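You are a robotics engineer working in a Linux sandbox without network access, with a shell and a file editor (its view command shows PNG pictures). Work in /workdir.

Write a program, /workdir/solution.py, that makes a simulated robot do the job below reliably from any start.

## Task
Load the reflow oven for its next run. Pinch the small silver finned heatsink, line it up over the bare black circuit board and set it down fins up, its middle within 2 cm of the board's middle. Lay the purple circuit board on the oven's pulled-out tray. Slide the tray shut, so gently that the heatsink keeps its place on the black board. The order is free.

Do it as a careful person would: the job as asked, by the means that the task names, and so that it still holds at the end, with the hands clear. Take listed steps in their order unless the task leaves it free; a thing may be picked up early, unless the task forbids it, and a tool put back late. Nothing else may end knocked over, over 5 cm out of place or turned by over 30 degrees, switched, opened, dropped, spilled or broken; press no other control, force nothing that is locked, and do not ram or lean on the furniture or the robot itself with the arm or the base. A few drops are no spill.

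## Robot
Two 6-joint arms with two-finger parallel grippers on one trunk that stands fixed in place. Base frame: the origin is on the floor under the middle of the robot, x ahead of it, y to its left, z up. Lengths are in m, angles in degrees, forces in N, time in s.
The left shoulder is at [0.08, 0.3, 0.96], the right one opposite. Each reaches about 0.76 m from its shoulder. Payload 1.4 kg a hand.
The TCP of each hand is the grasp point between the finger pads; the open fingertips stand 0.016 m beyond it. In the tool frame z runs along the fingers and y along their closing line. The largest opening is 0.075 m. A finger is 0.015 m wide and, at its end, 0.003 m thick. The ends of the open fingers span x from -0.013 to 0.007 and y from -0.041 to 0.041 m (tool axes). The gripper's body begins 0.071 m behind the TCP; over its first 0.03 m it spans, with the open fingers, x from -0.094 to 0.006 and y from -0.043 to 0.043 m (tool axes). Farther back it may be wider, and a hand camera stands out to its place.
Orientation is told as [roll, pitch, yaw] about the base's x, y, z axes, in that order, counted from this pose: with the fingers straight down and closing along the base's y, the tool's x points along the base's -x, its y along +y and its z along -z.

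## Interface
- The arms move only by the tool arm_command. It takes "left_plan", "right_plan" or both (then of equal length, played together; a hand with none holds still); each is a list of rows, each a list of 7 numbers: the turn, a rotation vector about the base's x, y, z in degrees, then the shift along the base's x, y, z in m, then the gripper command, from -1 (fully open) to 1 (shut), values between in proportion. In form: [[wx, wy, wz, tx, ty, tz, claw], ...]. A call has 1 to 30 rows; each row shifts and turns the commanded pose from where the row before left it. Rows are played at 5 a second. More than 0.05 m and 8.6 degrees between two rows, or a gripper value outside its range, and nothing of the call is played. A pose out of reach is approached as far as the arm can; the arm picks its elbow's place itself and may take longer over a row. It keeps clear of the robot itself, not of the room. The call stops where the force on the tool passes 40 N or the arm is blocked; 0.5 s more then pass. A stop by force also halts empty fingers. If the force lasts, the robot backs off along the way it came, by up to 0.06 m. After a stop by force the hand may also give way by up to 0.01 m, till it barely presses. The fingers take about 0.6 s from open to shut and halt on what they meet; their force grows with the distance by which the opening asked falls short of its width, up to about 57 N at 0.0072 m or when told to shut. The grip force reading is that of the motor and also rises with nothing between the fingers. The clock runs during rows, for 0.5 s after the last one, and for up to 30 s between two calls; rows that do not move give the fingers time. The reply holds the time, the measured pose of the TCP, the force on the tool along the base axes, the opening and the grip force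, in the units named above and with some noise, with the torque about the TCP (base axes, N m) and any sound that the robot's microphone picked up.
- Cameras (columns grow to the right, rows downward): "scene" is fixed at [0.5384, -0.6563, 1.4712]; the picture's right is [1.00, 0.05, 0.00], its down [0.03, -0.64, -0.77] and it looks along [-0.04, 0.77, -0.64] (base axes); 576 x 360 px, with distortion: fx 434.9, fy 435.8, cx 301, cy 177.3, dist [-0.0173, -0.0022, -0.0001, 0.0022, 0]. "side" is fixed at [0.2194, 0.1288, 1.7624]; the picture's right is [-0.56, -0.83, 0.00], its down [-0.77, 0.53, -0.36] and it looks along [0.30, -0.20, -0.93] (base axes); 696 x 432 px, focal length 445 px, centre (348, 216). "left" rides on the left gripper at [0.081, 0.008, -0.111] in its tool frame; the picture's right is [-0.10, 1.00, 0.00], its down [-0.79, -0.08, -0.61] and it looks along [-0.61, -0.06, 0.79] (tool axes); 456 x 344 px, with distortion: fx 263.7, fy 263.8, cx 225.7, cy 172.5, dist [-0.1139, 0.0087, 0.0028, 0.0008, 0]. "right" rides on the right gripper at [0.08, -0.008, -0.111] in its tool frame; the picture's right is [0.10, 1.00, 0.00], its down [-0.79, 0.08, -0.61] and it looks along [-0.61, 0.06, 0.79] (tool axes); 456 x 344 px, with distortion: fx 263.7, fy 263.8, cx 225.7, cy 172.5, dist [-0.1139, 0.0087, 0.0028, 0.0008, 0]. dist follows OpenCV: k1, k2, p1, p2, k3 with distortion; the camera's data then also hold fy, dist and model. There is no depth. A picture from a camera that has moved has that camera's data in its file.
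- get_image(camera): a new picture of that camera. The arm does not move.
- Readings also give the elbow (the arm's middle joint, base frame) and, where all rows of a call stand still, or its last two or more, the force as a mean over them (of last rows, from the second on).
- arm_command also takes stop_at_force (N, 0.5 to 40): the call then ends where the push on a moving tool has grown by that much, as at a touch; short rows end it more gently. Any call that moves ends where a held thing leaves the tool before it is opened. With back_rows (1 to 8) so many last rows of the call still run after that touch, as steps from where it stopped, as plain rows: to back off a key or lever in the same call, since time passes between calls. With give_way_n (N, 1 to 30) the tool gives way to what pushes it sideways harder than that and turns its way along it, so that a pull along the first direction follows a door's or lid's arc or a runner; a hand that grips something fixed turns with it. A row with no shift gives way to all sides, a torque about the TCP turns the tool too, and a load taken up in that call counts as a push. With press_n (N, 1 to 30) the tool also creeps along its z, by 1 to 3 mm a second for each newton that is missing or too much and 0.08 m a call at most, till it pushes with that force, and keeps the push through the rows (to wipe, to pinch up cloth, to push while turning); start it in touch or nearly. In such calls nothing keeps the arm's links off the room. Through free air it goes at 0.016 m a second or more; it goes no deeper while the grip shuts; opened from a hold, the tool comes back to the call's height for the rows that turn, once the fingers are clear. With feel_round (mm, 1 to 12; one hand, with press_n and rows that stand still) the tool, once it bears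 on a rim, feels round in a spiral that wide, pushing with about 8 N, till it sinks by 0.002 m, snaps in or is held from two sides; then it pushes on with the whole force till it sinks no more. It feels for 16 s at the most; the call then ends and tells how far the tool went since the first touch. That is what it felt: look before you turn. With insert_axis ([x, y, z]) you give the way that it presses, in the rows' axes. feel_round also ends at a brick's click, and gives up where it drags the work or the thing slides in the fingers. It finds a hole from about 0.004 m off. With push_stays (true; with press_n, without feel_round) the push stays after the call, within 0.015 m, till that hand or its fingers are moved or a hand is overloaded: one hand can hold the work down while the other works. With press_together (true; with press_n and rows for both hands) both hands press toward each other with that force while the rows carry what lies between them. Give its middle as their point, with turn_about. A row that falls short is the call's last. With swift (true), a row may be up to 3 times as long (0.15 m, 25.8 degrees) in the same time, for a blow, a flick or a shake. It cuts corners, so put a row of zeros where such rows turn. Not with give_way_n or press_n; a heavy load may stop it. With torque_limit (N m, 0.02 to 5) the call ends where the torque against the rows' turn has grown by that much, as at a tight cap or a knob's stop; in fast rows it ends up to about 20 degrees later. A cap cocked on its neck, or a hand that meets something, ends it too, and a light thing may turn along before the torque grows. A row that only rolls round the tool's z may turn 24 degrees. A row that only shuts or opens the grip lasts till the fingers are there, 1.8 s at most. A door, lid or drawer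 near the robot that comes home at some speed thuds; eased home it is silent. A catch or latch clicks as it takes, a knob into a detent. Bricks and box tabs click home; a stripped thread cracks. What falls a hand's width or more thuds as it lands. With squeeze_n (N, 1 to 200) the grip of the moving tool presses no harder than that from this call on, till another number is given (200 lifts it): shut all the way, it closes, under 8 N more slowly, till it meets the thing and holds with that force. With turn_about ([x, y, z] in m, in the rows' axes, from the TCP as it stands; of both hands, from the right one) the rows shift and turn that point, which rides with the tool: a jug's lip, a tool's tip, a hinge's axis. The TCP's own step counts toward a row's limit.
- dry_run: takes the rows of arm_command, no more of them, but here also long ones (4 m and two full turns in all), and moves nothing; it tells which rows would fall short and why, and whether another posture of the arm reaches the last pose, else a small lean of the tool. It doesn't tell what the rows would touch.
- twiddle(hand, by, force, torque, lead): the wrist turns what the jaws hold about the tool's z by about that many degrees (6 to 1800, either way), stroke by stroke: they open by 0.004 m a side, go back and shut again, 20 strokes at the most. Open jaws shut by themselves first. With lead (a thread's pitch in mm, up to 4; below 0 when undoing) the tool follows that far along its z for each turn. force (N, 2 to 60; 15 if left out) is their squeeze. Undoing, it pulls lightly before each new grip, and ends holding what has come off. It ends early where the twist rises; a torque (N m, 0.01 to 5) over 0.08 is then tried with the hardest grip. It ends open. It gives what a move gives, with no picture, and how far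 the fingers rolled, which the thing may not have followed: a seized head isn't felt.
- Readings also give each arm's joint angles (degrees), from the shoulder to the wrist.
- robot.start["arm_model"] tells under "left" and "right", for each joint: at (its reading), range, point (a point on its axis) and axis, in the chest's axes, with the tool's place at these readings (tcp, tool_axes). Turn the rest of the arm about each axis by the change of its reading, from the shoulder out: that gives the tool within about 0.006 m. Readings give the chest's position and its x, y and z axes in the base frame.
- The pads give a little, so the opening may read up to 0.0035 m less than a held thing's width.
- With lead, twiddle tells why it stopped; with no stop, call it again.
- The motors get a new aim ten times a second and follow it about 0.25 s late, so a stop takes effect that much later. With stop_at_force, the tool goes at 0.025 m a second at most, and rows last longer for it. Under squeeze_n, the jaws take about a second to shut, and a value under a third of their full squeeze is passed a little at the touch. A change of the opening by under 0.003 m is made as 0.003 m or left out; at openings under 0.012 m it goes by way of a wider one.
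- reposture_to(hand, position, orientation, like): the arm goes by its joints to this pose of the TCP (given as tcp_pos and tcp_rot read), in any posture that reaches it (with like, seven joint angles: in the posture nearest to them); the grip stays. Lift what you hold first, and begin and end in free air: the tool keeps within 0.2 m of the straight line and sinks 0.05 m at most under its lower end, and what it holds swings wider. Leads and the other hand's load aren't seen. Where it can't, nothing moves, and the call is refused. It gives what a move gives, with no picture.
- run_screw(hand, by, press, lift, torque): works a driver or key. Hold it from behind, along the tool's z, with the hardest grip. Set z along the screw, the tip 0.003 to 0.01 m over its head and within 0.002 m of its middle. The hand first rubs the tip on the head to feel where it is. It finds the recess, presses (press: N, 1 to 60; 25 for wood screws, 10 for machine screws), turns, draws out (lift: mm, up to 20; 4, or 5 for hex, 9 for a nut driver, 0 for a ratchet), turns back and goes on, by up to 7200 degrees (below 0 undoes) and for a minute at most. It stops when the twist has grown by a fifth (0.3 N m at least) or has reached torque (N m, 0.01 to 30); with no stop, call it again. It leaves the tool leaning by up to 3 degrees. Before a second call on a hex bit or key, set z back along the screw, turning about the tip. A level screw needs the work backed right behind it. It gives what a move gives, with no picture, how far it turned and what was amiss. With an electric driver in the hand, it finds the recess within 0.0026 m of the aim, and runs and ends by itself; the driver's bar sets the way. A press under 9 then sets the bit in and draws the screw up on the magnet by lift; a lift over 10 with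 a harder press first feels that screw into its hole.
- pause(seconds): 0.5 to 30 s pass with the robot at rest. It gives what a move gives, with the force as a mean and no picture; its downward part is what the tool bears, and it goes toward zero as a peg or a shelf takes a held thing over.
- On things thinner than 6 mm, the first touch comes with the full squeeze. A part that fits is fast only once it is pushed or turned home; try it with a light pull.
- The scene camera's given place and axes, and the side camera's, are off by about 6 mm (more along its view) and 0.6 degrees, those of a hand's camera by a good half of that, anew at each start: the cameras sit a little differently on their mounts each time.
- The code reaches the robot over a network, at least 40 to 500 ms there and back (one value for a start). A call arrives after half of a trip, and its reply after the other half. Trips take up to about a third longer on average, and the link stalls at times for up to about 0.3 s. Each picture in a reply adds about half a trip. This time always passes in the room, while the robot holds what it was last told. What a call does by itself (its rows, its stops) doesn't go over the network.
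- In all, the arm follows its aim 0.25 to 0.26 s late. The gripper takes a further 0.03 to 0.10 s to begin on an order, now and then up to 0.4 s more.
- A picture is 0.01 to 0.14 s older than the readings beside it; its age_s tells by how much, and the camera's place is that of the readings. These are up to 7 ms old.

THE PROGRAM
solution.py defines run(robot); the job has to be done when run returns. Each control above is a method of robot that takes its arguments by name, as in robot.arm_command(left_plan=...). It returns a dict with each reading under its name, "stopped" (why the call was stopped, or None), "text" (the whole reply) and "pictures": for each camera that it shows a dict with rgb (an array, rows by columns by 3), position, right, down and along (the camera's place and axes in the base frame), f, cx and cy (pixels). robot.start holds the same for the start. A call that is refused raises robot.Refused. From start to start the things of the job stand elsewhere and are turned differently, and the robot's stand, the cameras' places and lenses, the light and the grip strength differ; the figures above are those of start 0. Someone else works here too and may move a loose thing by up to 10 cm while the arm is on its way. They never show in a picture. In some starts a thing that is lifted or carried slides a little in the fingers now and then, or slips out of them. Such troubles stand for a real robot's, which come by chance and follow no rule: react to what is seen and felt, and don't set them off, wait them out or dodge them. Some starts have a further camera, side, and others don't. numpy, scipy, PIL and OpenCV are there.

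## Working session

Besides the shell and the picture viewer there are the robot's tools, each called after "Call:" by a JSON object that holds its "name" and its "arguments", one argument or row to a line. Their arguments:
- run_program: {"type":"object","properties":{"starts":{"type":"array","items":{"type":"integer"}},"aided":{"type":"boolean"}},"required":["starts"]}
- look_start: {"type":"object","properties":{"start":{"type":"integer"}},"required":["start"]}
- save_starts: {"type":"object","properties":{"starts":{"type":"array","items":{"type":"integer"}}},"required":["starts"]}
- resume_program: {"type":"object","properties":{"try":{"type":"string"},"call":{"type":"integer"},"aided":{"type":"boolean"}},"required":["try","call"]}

Start 0 reads:
t: 0.0
left_tcp_pos: [0.3964, 0.2999, 0.8851]
left_tcp_rot: [-0.4, 0.1, -0.1]
left_contact_force: [-0.2, -0.5, -0.9]
left_wrist_torque: [0.0, 0.0, -0.01]
left_opening: 0.075
left_grasp_force: 0.1
left_joint angles: [-0.2, 26.7, 0.0, 93.3, 60.1, 89.6, -0.2]
left_elbow: [0.199, 0.3001, 1.196]
right_tcp_pos: [0.3938, -0.2992, 0.8843]
right_tcp_rot: [-0.3, 0.8, 0.7]
right_contact_force: [-0.3, -0.6, -0.1]
right_wrist_torque: [-0.01, -0.01, 0.0]
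right_opening: 0.075
right_grasp_force: 0.0
right_joint angles: [0.3, 26.8, 0.0, 93.4, 60.6, 90.3, -0.3]
right_elbow: [0.1989, -0.2989, 1.196]
chest position: [-0.0002, -0.0001, 0.9601]
chest axes: [[1.0, 0.0, 0.0], [0.0, 1.0, 0.0], [0.0, 0.0, 1.0]]
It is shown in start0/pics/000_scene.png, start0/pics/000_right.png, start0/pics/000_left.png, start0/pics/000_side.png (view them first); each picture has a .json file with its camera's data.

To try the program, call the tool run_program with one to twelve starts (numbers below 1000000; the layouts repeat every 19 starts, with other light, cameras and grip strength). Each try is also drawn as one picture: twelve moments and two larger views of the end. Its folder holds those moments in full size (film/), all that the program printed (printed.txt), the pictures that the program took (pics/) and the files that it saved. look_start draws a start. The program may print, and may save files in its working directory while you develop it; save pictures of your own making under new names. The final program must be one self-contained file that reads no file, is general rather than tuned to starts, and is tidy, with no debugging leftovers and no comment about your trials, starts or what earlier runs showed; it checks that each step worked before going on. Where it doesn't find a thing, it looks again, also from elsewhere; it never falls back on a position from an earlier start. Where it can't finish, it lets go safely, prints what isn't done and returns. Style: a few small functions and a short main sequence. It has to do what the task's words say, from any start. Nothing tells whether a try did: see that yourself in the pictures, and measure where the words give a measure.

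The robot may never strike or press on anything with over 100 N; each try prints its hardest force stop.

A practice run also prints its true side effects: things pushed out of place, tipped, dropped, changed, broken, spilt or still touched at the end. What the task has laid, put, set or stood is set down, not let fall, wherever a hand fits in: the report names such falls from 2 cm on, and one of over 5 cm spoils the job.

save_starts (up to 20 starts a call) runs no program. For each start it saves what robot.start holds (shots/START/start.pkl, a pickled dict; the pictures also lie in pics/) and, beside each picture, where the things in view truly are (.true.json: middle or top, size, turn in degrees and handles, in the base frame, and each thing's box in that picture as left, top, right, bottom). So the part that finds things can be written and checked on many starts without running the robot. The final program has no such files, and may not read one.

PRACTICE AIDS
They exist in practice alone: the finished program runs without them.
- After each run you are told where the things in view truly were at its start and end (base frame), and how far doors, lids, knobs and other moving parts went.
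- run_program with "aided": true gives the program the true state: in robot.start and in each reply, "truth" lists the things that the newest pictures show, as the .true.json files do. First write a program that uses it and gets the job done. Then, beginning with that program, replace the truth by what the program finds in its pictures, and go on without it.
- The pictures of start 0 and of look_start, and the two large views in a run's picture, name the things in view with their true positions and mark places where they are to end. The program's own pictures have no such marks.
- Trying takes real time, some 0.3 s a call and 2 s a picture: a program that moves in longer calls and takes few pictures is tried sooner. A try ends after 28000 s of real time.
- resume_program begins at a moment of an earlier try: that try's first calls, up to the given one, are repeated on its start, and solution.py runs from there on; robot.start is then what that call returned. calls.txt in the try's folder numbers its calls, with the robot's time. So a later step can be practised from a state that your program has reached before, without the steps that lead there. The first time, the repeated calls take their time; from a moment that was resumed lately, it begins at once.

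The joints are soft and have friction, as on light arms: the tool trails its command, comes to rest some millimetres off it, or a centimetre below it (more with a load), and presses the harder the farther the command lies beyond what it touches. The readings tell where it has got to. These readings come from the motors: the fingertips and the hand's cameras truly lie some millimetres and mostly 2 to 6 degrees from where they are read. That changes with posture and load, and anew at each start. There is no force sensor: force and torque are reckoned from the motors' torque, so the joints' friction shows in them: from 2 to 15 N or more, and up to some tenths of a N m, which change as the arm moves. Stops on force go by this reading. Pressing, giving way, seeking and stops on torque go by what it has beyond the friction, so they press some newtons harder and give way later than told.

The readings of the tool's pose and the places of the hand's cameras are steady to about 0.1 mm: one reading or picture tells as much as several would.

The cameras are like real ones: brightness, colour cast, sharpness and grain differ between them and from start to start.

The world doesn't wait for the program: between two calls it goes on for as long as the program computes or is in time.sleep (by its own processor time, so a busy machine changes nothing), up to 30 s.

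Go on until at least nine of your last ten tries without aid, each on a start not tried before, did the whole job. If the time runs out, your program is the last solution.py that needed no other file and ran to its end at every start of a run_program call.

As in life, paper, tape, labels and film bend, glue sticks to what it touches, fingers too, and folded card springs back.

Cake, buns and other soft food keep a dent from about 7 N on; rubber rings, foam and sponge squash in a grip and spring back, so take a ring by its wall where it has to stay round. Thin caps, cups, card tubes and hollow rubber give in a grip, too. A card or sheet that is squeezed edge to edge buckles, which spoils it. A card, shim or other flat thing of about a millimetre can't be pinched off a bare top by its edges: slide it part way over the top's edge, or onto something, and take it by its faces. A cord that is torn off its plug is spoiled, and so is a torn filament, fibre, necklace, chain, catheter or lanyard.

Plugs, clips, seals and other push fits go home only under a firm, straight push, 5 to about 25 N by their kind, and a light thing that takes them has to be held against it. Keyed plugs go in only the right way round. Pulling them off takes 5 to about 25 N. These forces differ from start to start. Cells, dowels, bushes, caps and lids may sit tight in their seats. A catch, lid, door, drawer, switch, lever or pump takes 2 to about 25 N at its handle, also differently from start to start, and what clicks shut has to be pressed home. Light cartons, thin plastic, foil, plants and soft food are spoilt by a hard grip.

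```bash
cd /workdir; ls -laR . | head -50; for f in start0/pics/*.json; do echo $f; cat $f; echo; done; nproc; python3 --version
```

```text
.:
total 16
drwxr-xr-x  4 agent agent 4096 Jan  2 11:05 .
drwxr-xr-x 22 root  root  4096 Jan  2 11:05 ..
drwxr-xr-x  2 agent agent 4096 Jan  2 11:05 pics
drwxr-xr-x  3 agent agent 4096 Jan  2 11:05 start0

./pics:
total 8
drwxr-xr-x 2 agent agent 4096 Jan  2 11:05 .
drwxr-xr-x 4 agent agent 4096 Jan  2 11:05 ..

./start0:
total 12
drwxr-xr-x 3 agent agent 4096 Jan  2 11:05 .
drwxr-xr-x 4 agent agent 4096 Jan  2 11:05 ..
drwxr-xr-x 2 agent agent 4096 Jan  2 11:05 pics

./start0/pics:
total 1180
drwxr-xr-x 2 agent agent   4096 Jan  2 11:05 .
drwxr-xr-x 3 agent agent   4096 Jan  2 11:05 ..
-rw-r--r-- 1 agent agent    276 Jan  1  1970 000_left.json
-rw-r--r-- 1 agent agent 206599 Jan  1  1970 000_left.png
-rw-r--r-- 1 agent agent    278 Jan  1  1970 000_right.json
-rw-r--r-- 1 agent agent 191793 Jan  1  1970 000_right.png
-rw-r--r-- 1 agent agent    277 Jan  1  1970 000_scene.json
-rw-r--r-- 1 agent agent 315288 Jan  1  1970 000_scene.png
-rw-r--r-- 1 agent agent    198 Jan  1  1970 000_side.json
-rw-r--r-- 1 agent agent 463274 Jan  1  1970 000_side.png
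start0/pics/000_left.json
{"position": [0.3152, 0.3086, 0.9961], "right": [0.0999, 0.995, -0.007], "down": [0.7862, -0.0747, 0.6134], "along": [0.6098, -0.0668, -0.7897], "f": 263.7, "cx": 225.7, "cy": 172.5, "fy": 263.8, "dist": [-0.1139, 0.0087, 0.0028, 0.0008, 0], "model": "radial", "age_s": 0.036}
start0/pics/000_right.json
{"position": [0.3139, -0.3072, 0.9971], "right": [-0.1081, 0.9941, -0.0034], "down": [0.7933, 0.0884, 0.6024], "along": [0.5991, 0.0624, -0.7982], "f": 263.7, "cx": 225.7, "cy": 172.5, "fy": 263.8, "dist": [-0.1139, 0.0087, 0.0028, 0.0008, 0], "model": "radial", "age_s": 0.041}
start0/pics/000_scene.json
{"position": [0.5384, -0.6563, 1.4712], "right": [0.9986, 0.0522, 0.0], "down": [0.0334, -0.639, -0.7685], "along": [-0.0401, 0.7675, -0.6398], "f": 434.9, "cx": 301.0, "cy": 177.3, "fy": 435.8, "dist": [-0.0173, -0.0022, -0.0001, 0.0022, 0], "model": "radial", "age_s": 0.077}
start0/pics/000_side.json
{"position": [0.2194, 0.1288, 1.7624], "right": [-0.5627, -0.8267, 0.0], "down": [-0.7721, 0.5255, -0.3574], "along": [0.2954, -0.2011, -0.934], "f": 445.4, "cx": 348.0, "cy": 216.0, "age_s": 0.088}
2
Python 3.13.15
```

View /workdir/start0/pics/000_scene.png

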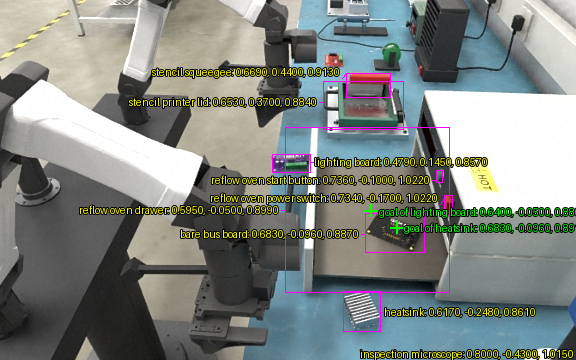

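View /workdir/start0/pics/000_right.png

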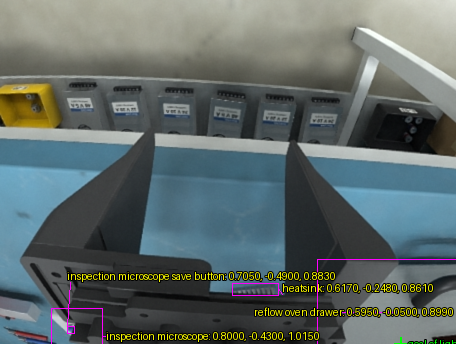

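View /workdir/start0/pics/000_left.png

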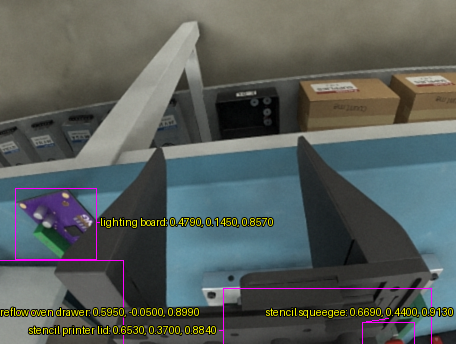

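View /workdir/start0/pics/000_side.png

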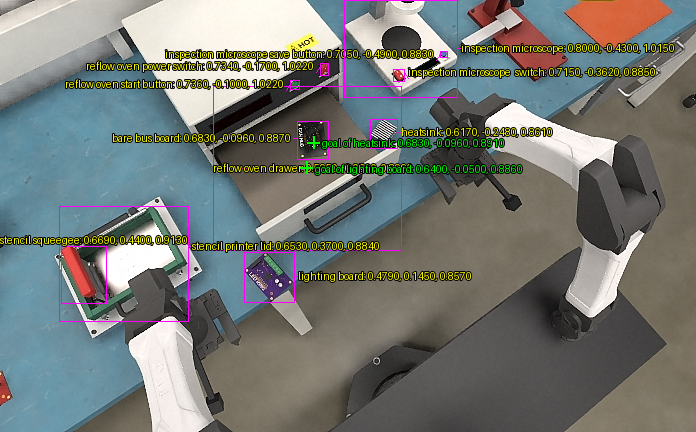

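Call:
{"name": "save_starts", "arguments": {
  "starts": [0,1,2,3,4,5,6,7,8,9,10,11,12,13,14,15,16,17,18,19]
}}

```text
shots/0: start.pkl, pics/000_scene.true.json, pics/000_right.true.json, pics/000_left.true.json, pics/000_side.true.json
shots/1: start.pkl, pics/000_scene.true.json, pics/000_right.true.json, pics/000_left.true.json, pics/000_side.true.json
shots/2: start.pkl, pics/000_scene.true.json, pics/000_right.true.json, pics/000_left.true.json, pics/000_side.true.json
shots/3: start.pkl, pics/000_scene.true.json, pics/000_right.true.json, pics/000_left.true.json, pics/000_side.true.json
shots/4: start.pkl, pics/000_scene.true.json, pics/000_right.true.json, pics/000_left.true.json, pics/000_side.true.json
shots/5: start.pkl, pics/000_scene.true.json, pics/000_right.true.json, pics/000_left.true.json, pics/000_side.true.json
shots/6: start.pkl, pics/000_scene.true.json, pics/000_right.true.json, pics/000_left.true.json, pics/000_side.true.json
shots/7: start.pkl, pics/000_scene.true.json, pics/000_right.true.json, pics/000_left.true.json, pics/000_side.true.json
shots/8: start.pkl, pics/000_scene.true.json, pics/000_right.true.json, pics/000_left.true.json, pics/000_side.true.json
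shots/9: start.pkl, pics/000_scene.true.json, pics/000_right.true.json, pics/000_left.true.json, pics/000_side.true.json
shots/10: start.pkl, pics/000_scene.true.json, pics/000_right.true.json, pics/000_left.true.json, pics/000_side.true.json
shots/11: start.pkl, pics/000_scene.true.json, pics/000_right.true.json, pics/000_left.true.json, pics/000_side.true.json
shots/12: start.pkl, pics/000_scene.true.json, pics/000_right.true.json, pics/000_left.true.json, pics/000_side.true.json
shots/13: start.pkl, pics/000_scene.true.json, pics/000_right.true.json, pics/000_left.true.json, pics/000_side.true.json
shots/14: start.pkl, pics/000_scene.true.json, pics/000_right.true.json, pics/000_left.true.json, pics/000_side.true.json
shots/15: start.pkl, pics/000_scene.true.json, pics/000_right.true.json, pics/000_left.true.json, pics/000_side.true.json
shots/16: start.pkl, pics/000_scene.true.json, pics/000_right.true.json, pics/000_left.true.json, pics/000_side.true.json
shots/17: start.pkl, pics/000_scene.true.json, pics/000_right.true.json, pics/000_left.true.json, pics/000_side.true.json
shots/18: start.pkl, pics/000_scene.true.json, pics/000_right.true.json, pics/000_left.true.json, pics/000_side.true.json
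shots/19: start.pkl, pics/000_scene.true.json, pics/000_right.true.json, pics/000_left.true.json, pics/000_side.true.json
```

```bash
cd /workdir; ls -R shots/0; cat shots/0/pics/000_scene.true.json; echo; cat shots/0/pics/000_side.true.json; python3 -c "
import pickle
d=pickle.load(open('shots/0/start.pkl','rb'))
for k,v in d.items():
    if k=='pictures':
        for c,p in v.items(): print(c,{a:(b.shape if hasattr(b,'shape') and a=='rgb' else b) for a,b in p.items()})
    else: print(k,repr(v))
"; pip list 2>/dev/null
```

```text
shots/0:
pics
start.pkl

shots/0/pics:
000_left.json
000_left.png
000_left.true.json
000_right.json
000_right.png
000_right.true.json
000_scene.json
000_scene.png
000_scene.true.json
000_side.json
000_side.png
000_side.true.json
{"time_s": 0.0, "things": [{"name": "heatsink", "centre": [0.617, -0.248, 0.861], "size": [0.05, 0.04, 0.022], "yaw": 110.0, "tilt": 0, "foot_top_z": [0.85, 0.872], "box": [343, 291, 380, 331]}, {"name": "bare bus board", "centre": [0.683, -0.096, 0.887], "size": [0.09, 0.06, 0.002], "yaw": 153.0, "tilt": 0, "foot_top_z": [0.886, 0.888], "box": [365, 213, 424, 252]}, {"name": "lighting board", "centre": [0.479, 0.145, 0.857], "size": [0.09, 0.06, 0.014], "yaw": -171.0, "tilt": 0, "foot_top_z": [0.85, 0.864], "box": [272, 154, 310, 172]}, {"name": "reflow oven tray", "top": [0.64, -0.05, 0.886], "size": [0.24, 0.14], "yaw": -90.0}, {"name": "reflow oven drawer", "centre": [0.595, -0.05, 0.899], "handles": [[0.488, -0.05, 0.9]], "moves": "slides", "axis": [-1.0, 0.0, 0.0], "now": 0.2, "shut_open": [0.0, 0.2], "box": [285, 127, 449, 292]}, {"name": "stencil printer lid", "centre": [0.653, 0.37, 0.884], "handles": [[0.554, 0.37, 0.892]], "moves": "turns", "axis": [0.0, 1.0, 0.0], "pivot": [0.746, 0.37, 0.892], "now": -0.0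, "shut_open": [0.0, 100.0], "box": [323, 81, 403, 129]}, {"name": "stencil squeegee", "centre": [0.669, 0.44, 0.913], "handles": [[0.66, 0.44, 0.925]], "moves": "slides", "axis": [0.0, -1.0, 0.0], "now": 0.0, "shut_open": [0.0, 0.14], "box": [346, 73, 390, 97]}, {"name": "inspection microscope  switch", "centre": [0.715, -0.362, 0.885], "handles": [[0.714, -0.362, 0.889]], "moves": "turns", "axis": [0.0, 1.0, 0.0], "pivot": [0.715, -0.362, 0.884], "now": -7.0, "shut_open": [-7.0, 7.0]}, {"name": "inspection microscope save button", "centre": [0.705, -0.49, 0.883], "handles": [[0.705, -0.49, 0.887]], "moves": "slides", "axis": [0.0, 0.0, -1.0], "now": -0.0, "shut_open": [0.0, 0.003]}, {"name": "reflow oven power switch", "centre": [0.734, -0.17, 1.022], "handles": [[0.73, -0.17, 1.021]], "moves": "turns", "axis": [0.0, 1.0, 0.0], "pivot": [0.735, -0.17, 1.022], "now": -7.0, "shut_open": [-7.0, 7.0], "box": [444, 195, 452, 215]}, {"name": "reflow oven start button", "centre": [0.736, -0.1, 1.022], "handles": [[0.732, -0.1, 1.022]], "moves": "slides", "axis": [1.0, 0.0, 0.0], "now": -0.0, "shut_open": [0.0, 0.003], "box": [436, 170, 442, 182]}, {"name": "inspection microscope", "centre": [0.8, -0.43, 1.015], "size": [0.18, 0.24, 0.33], "yaw": -90.0, "tilt": 0, "foot_top_z": [0.85, 1.18], "box": [411, 364, 510, 369]}]}
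{"time_s": 0.0, "things": [{"name": "heatsink", "centre": [0.617, -0.248, 0.861], "size": [0.05, 0.04, 0.022], "yaw": 110.0, "tilt": 0, "foot_top_z": [0.85, 0.872], "box": [370, 119, 397, 148]}, {"name": "bare bus board", "centre": [0.683, -0.096, 0.887], "size": [0.09, 0.06, 0.002], "yaw": 153.0, "tilt": 0, "foot_top_z": [0.886, 0.888], "box": [297, 121, 328, 159]}, {"name": "lighting board", "centre": [0.479, 0.145, 0.857], "size": [0.09, 0.06, 0.014], "yaw": -171.0, "tilt": 0, "foot_top_z": [0.85, 0.864], "box": [244, 252, 294, 302]}, {"name": "reflow oven tray", "top": [0.64, -0.05, 0.886], "size": [0.24, 0.14], "yaw": -90.0}, {"name": "reflow oven drawer", "centre": [0.595, -0.05, 0.899], "handles": [[0.488, -0.05, 0.9]], "moves": "slides", "axis": [-1.0, 0.0, 0.0], "now": 0.2, "shut_open": [0.0, 0.2], "box": [213, 86, 401, 250]}, {"name": "stencil printer lid", "centre": [0.653, 0.37, 0.884], "handles": [[0.554, 0.37, 0.892]], "moves": "turns", "axis": [0.0, 1.0, 0.0], "pivot": [0.746, 0.37, 0.892], "now": -0.0, "shut_open": [0.0, 100.0], "box": [59, 206, 188, 321]}, {"name": "stencil squeegee", "centre": [0.669, 0.44, 0.913], "handles": [[0.66, 0.44, 0.925]], "moves": "slides", "axis": [0.0, -1.0, 0.0], "now": 0.0, "shut_open": [0.0, 0.14], "box": [61, 246, 106, 303]}, {"name": "inspection microscope  switch", "centre": [0.715, -0.362, 0.885], "handles": [[0.714, -0.362, 0.889]], "moves": "turns", "axis": [0.0, 1.0, 0.0], "pivot": [0.715, -0.362, 0.884], "now": -7.0, "shut_open": [-7.0, 7.0], "box": [393, 69, 404, 81]}, {"name": "inspection microscope save button", "centre": [0.705, -0.49, 0.883], "handles": [[0.705, -0.49, 0.887]], "moves": "slides", "axis": [0.0, 0.0, -1.0], "now": -0.0, "shut_open": [0.0, 0.003], "box": [440, 51, 447, 57]}, {"name": "reflow oven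 power switch", "centre": [0.734, -0.17, 1.022], "handles": [[0.73, -0.17, 1.021]], "moves": "turns", "axis": [0.0, 1.0, 0.0], "pivot": [0.735, -0.17, 1.022], "now": -7.0, "shut_open": [-7.0, 7.0], "box": [320, 63, 328, 75]}, {"name": "reflow oven start button", "centre": [0.736, -0.1, 1.022], "handles": [[0.732, -0.1, 1.022]], "moves": "slides", "axis": [1.0, 0.0, 0.0], "now": -0.0, "shut_open": [0.0, 0.003], "box": [290, 80, 299, 89]}, {"name": "inspection microscope", "centre": [0.8, -0.43, 1.015], "size": [0.18, 0.24, 0.33], "yaw": -90.0, "tilt": 0, "foot_top_z": [0.85, 1.18], "box": [344, 0, 457, 97]}]}stopped None
text 't: 0.0\nleft_tcp_pos: [0.3964, 0.2999, 0.8851]\nleft_tcp_rot: [-0.4, 0.1, -0.1]\nleft_contact_force: [-0.2, -0.5, -0.9]\nleft_wrist_torque: [0.0, 0.0, -0.01]\nleft_opening: 0.075\nleft_grasp_force: 0.1\nleft_joint angles: [-0.2, 26.7, 0.0, 93.3, 60.1, 89.6, -0.2]\nleft_elbow: [0.199, 0.3001, 1.196]\nright_tcp_pos: [0.3938, -0.2992, 0.8843]\nright_tcp_rot: [-0.3, 0.8, 0.7]\nright_contact_force: [-0.3, -0.6, -0.1]\nright_wrist_torque: [-0.01, -0.01, 0.0]\nright_opening: 0.075\nright_grasp_force: 0.0\nright_joint angles: [0.3, 26.8, 0.0, 93.4, 60.6, 90.3, -0.3]\nright_elbow: [0.1989, -0.2989, 1.196]\nchest position: [-0.0002, -0.0001, 0.9601]\nchest axes: [[1.0, 0.0, 0.0], [0.0, 1.0, 0.0], [0.0, 0.0, 1.0]]'
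t 0.0
left_tcp_pos [0.3964, 0.2999, 0.8851]
left_tcp_rot [-0.4, 0.1, -0.1]
left_contact_force [-0.2, -0.5, -0.9]
left_wrist_torque [0.0, 0.0, -0.01]
left_opening 0.075
left_grasp_force 0.1
left_joint angles [-0.2, 26.7, 0.0, 93.3, 60.1, 89.6, -0.2]
left_elbow [0.199, 0.3001, 1.196]
right_tcp_pos [0.3938, -0.2992, 0.8843]
right_tcp_rot [-0.3, 0.8, 0.7]
right_contact_force [-0.3, -0.6, -0.1]
right_wrist_torque [-0.01, -0.01, 0.0]
right_opening 0.075
right_grasp_force 0.0
right_joint angles [0.3, 26.8, 0.0, 93.4, 60.6, 90.3, -0.3]
right_elbow [0.1989, -0.2989, 1.196]
chest position [-0.0002, -0.0001, 0.9601]
chest axes [[1.0, 0.0, 0.0], [0.0, 1.0, 0.0], [0.0, 0.0, 1.0]]
scene {'position': array([ 0.5384, -0.6563,  1.4712]), 'right': array([0.9986, 0.0522, 0.    ]), 'down': array([ 0.0334, -0.639 , -0.7685]), 'along': array([-0.0401,  0.7675, -0.6398]), 'f': 434.9, 'cx': 301.0, 'cy': 177.3, 'fy': 435.8, 'dist': array([-0.0173, -0.0022, -0.0001,  0.0022,  0.    ]), 'model': 'radial', 'age_s': 0.077, 'rgb': (360, 576, 3)}
right {'position': array([ 0.3139, -0.3072,  0.9971]), 'right': array([-0.1081,  0.9941, -0.0034]), 'down': array([0.7933, 0.0884, 0.6024]), 'along': array([ 0.5991,  0.0624, -0.7982]), 'f': 263.7, 'cx': 225.7, 'cy': 172.5, 'fy': 263.8, 'dist': array([-0.1139,  0.0087,  0.0028,  0.0008,  0.    ]), 'model': 'radial', 'age_s': 0.041, 'rgb': (344, 456, 3)}
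left {'position': array([0.3152, 0.3086, 0.9961]), 'right': array([ 0.0999,  0.995 , -0.007 ]), 'down': array([ 0.7862, -0.0747,  0.6134]), 'along': array([ 0.6098, -0.0668, -0.7897]), 'f': 263.7, 'cx': 225.7, 'cy': 172.5, 'fy': 263.8, 'dist': array([-0.1139,  0.0087,  0.0028,  0.0008,  0.    ]), 'model': 'radial', 'age_s': 0.036, 'rgb': (344, 456, 3)}
side {'position': array([0.2194, 0.1288, 1.7624]), 'right': array([-0.5627, -0.8267,  0.    ]), 'down': array([-0.7721,  0.5255, -0.3574]), 'along': array([ 0.2954, -0.2011, -0.934 ]), 'f': 445.4, 'cx': 348.0, 'cy': 216.0, 'age_s': 0.088, 'rgb': (432, 696, 3)}
arm_model {'left': {'at': [-0.16, 26.69, 0.0, 93.32, 60.06, 89.59, -0.22], 'range': [[-148.0, 173.0], [-88.0, 118.0], [0.0, 0.0], [2.0, 175.0], [-88.0, 88.0], [2.0, 178.0], [-118.0, 118.0]], 'point': [[0.06, 0.3, -0.0409], [0.08, 0.3, 0.0], [0.08, 0.3, 0.0], [0.1986, 0.3004, 0.2359], [0.4407, 0.301, 0.1653], [0.4802, 0.3011, 0.0913], [0.4406, 0.3008, 0.056]], 'axis': [[0.0, 0.0, -1.0], [-0.0027, 1.0, 0.0], [0.0, 0.0, 0.0], [-0.0027, 1.0, 0.0], [-0.0027, 1.0, 0.0], [1.0, 0.0027, -0.0012], [0.0012, 0.0072, 1.0]], 'slides': [False, False, False, False, False, False, False], 'tcp': [0.3965, 0.2999, -0.0749], 'tool_axes': [[-1.0, 0.0011, 0.0012], [0.0011, 1.0, -0.0072], [-0.0012, -0.0072, -1.0]]}, 'right': {'at': [0.35, 26.85, 0.0, 93.42, 60.55, 90.28, -0.32], 'range': [[-148.0, 173.0], [-88.0, 118.0], [0.0, 0.0], [2.0, 175.0], [-88.0, 88.0], [2.0, 178.0], [-118.0, 118.0]], 'point': [[0.06, -0.3, -0.0409], [0.08, -0.2999, 0.0], [0.08, -0.2999, 0.0], [0.1992, -0.2991, 0.2355], [0.4411, -0.2977, 0.1639], [0.4795, -0.2974, 0.0893], [0.4395, -0.2979, 0.0546]], 'axis': [[0.0, 0.0, 1.0], [-0.0061, 1.0, 0.0], [0.0, 0.0, 0.0], [-0.0061, 1.0, 0.0], [-0.0061, 1.0, 0.0], [-0.9999, -0.0061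, 0.0142], [-0.0142, -0.005, -0.9999]], 'slides': [False, False, False, False, False, False, False], 'tcp': [0.3937, -0.299, -0.0757], 'tool_axes': [[-0.9998, -0.0117, 0.0142], [-0.0118, 0.9999, -0.0048], [-0.0142, -0.005, -0.9999]]}}
```

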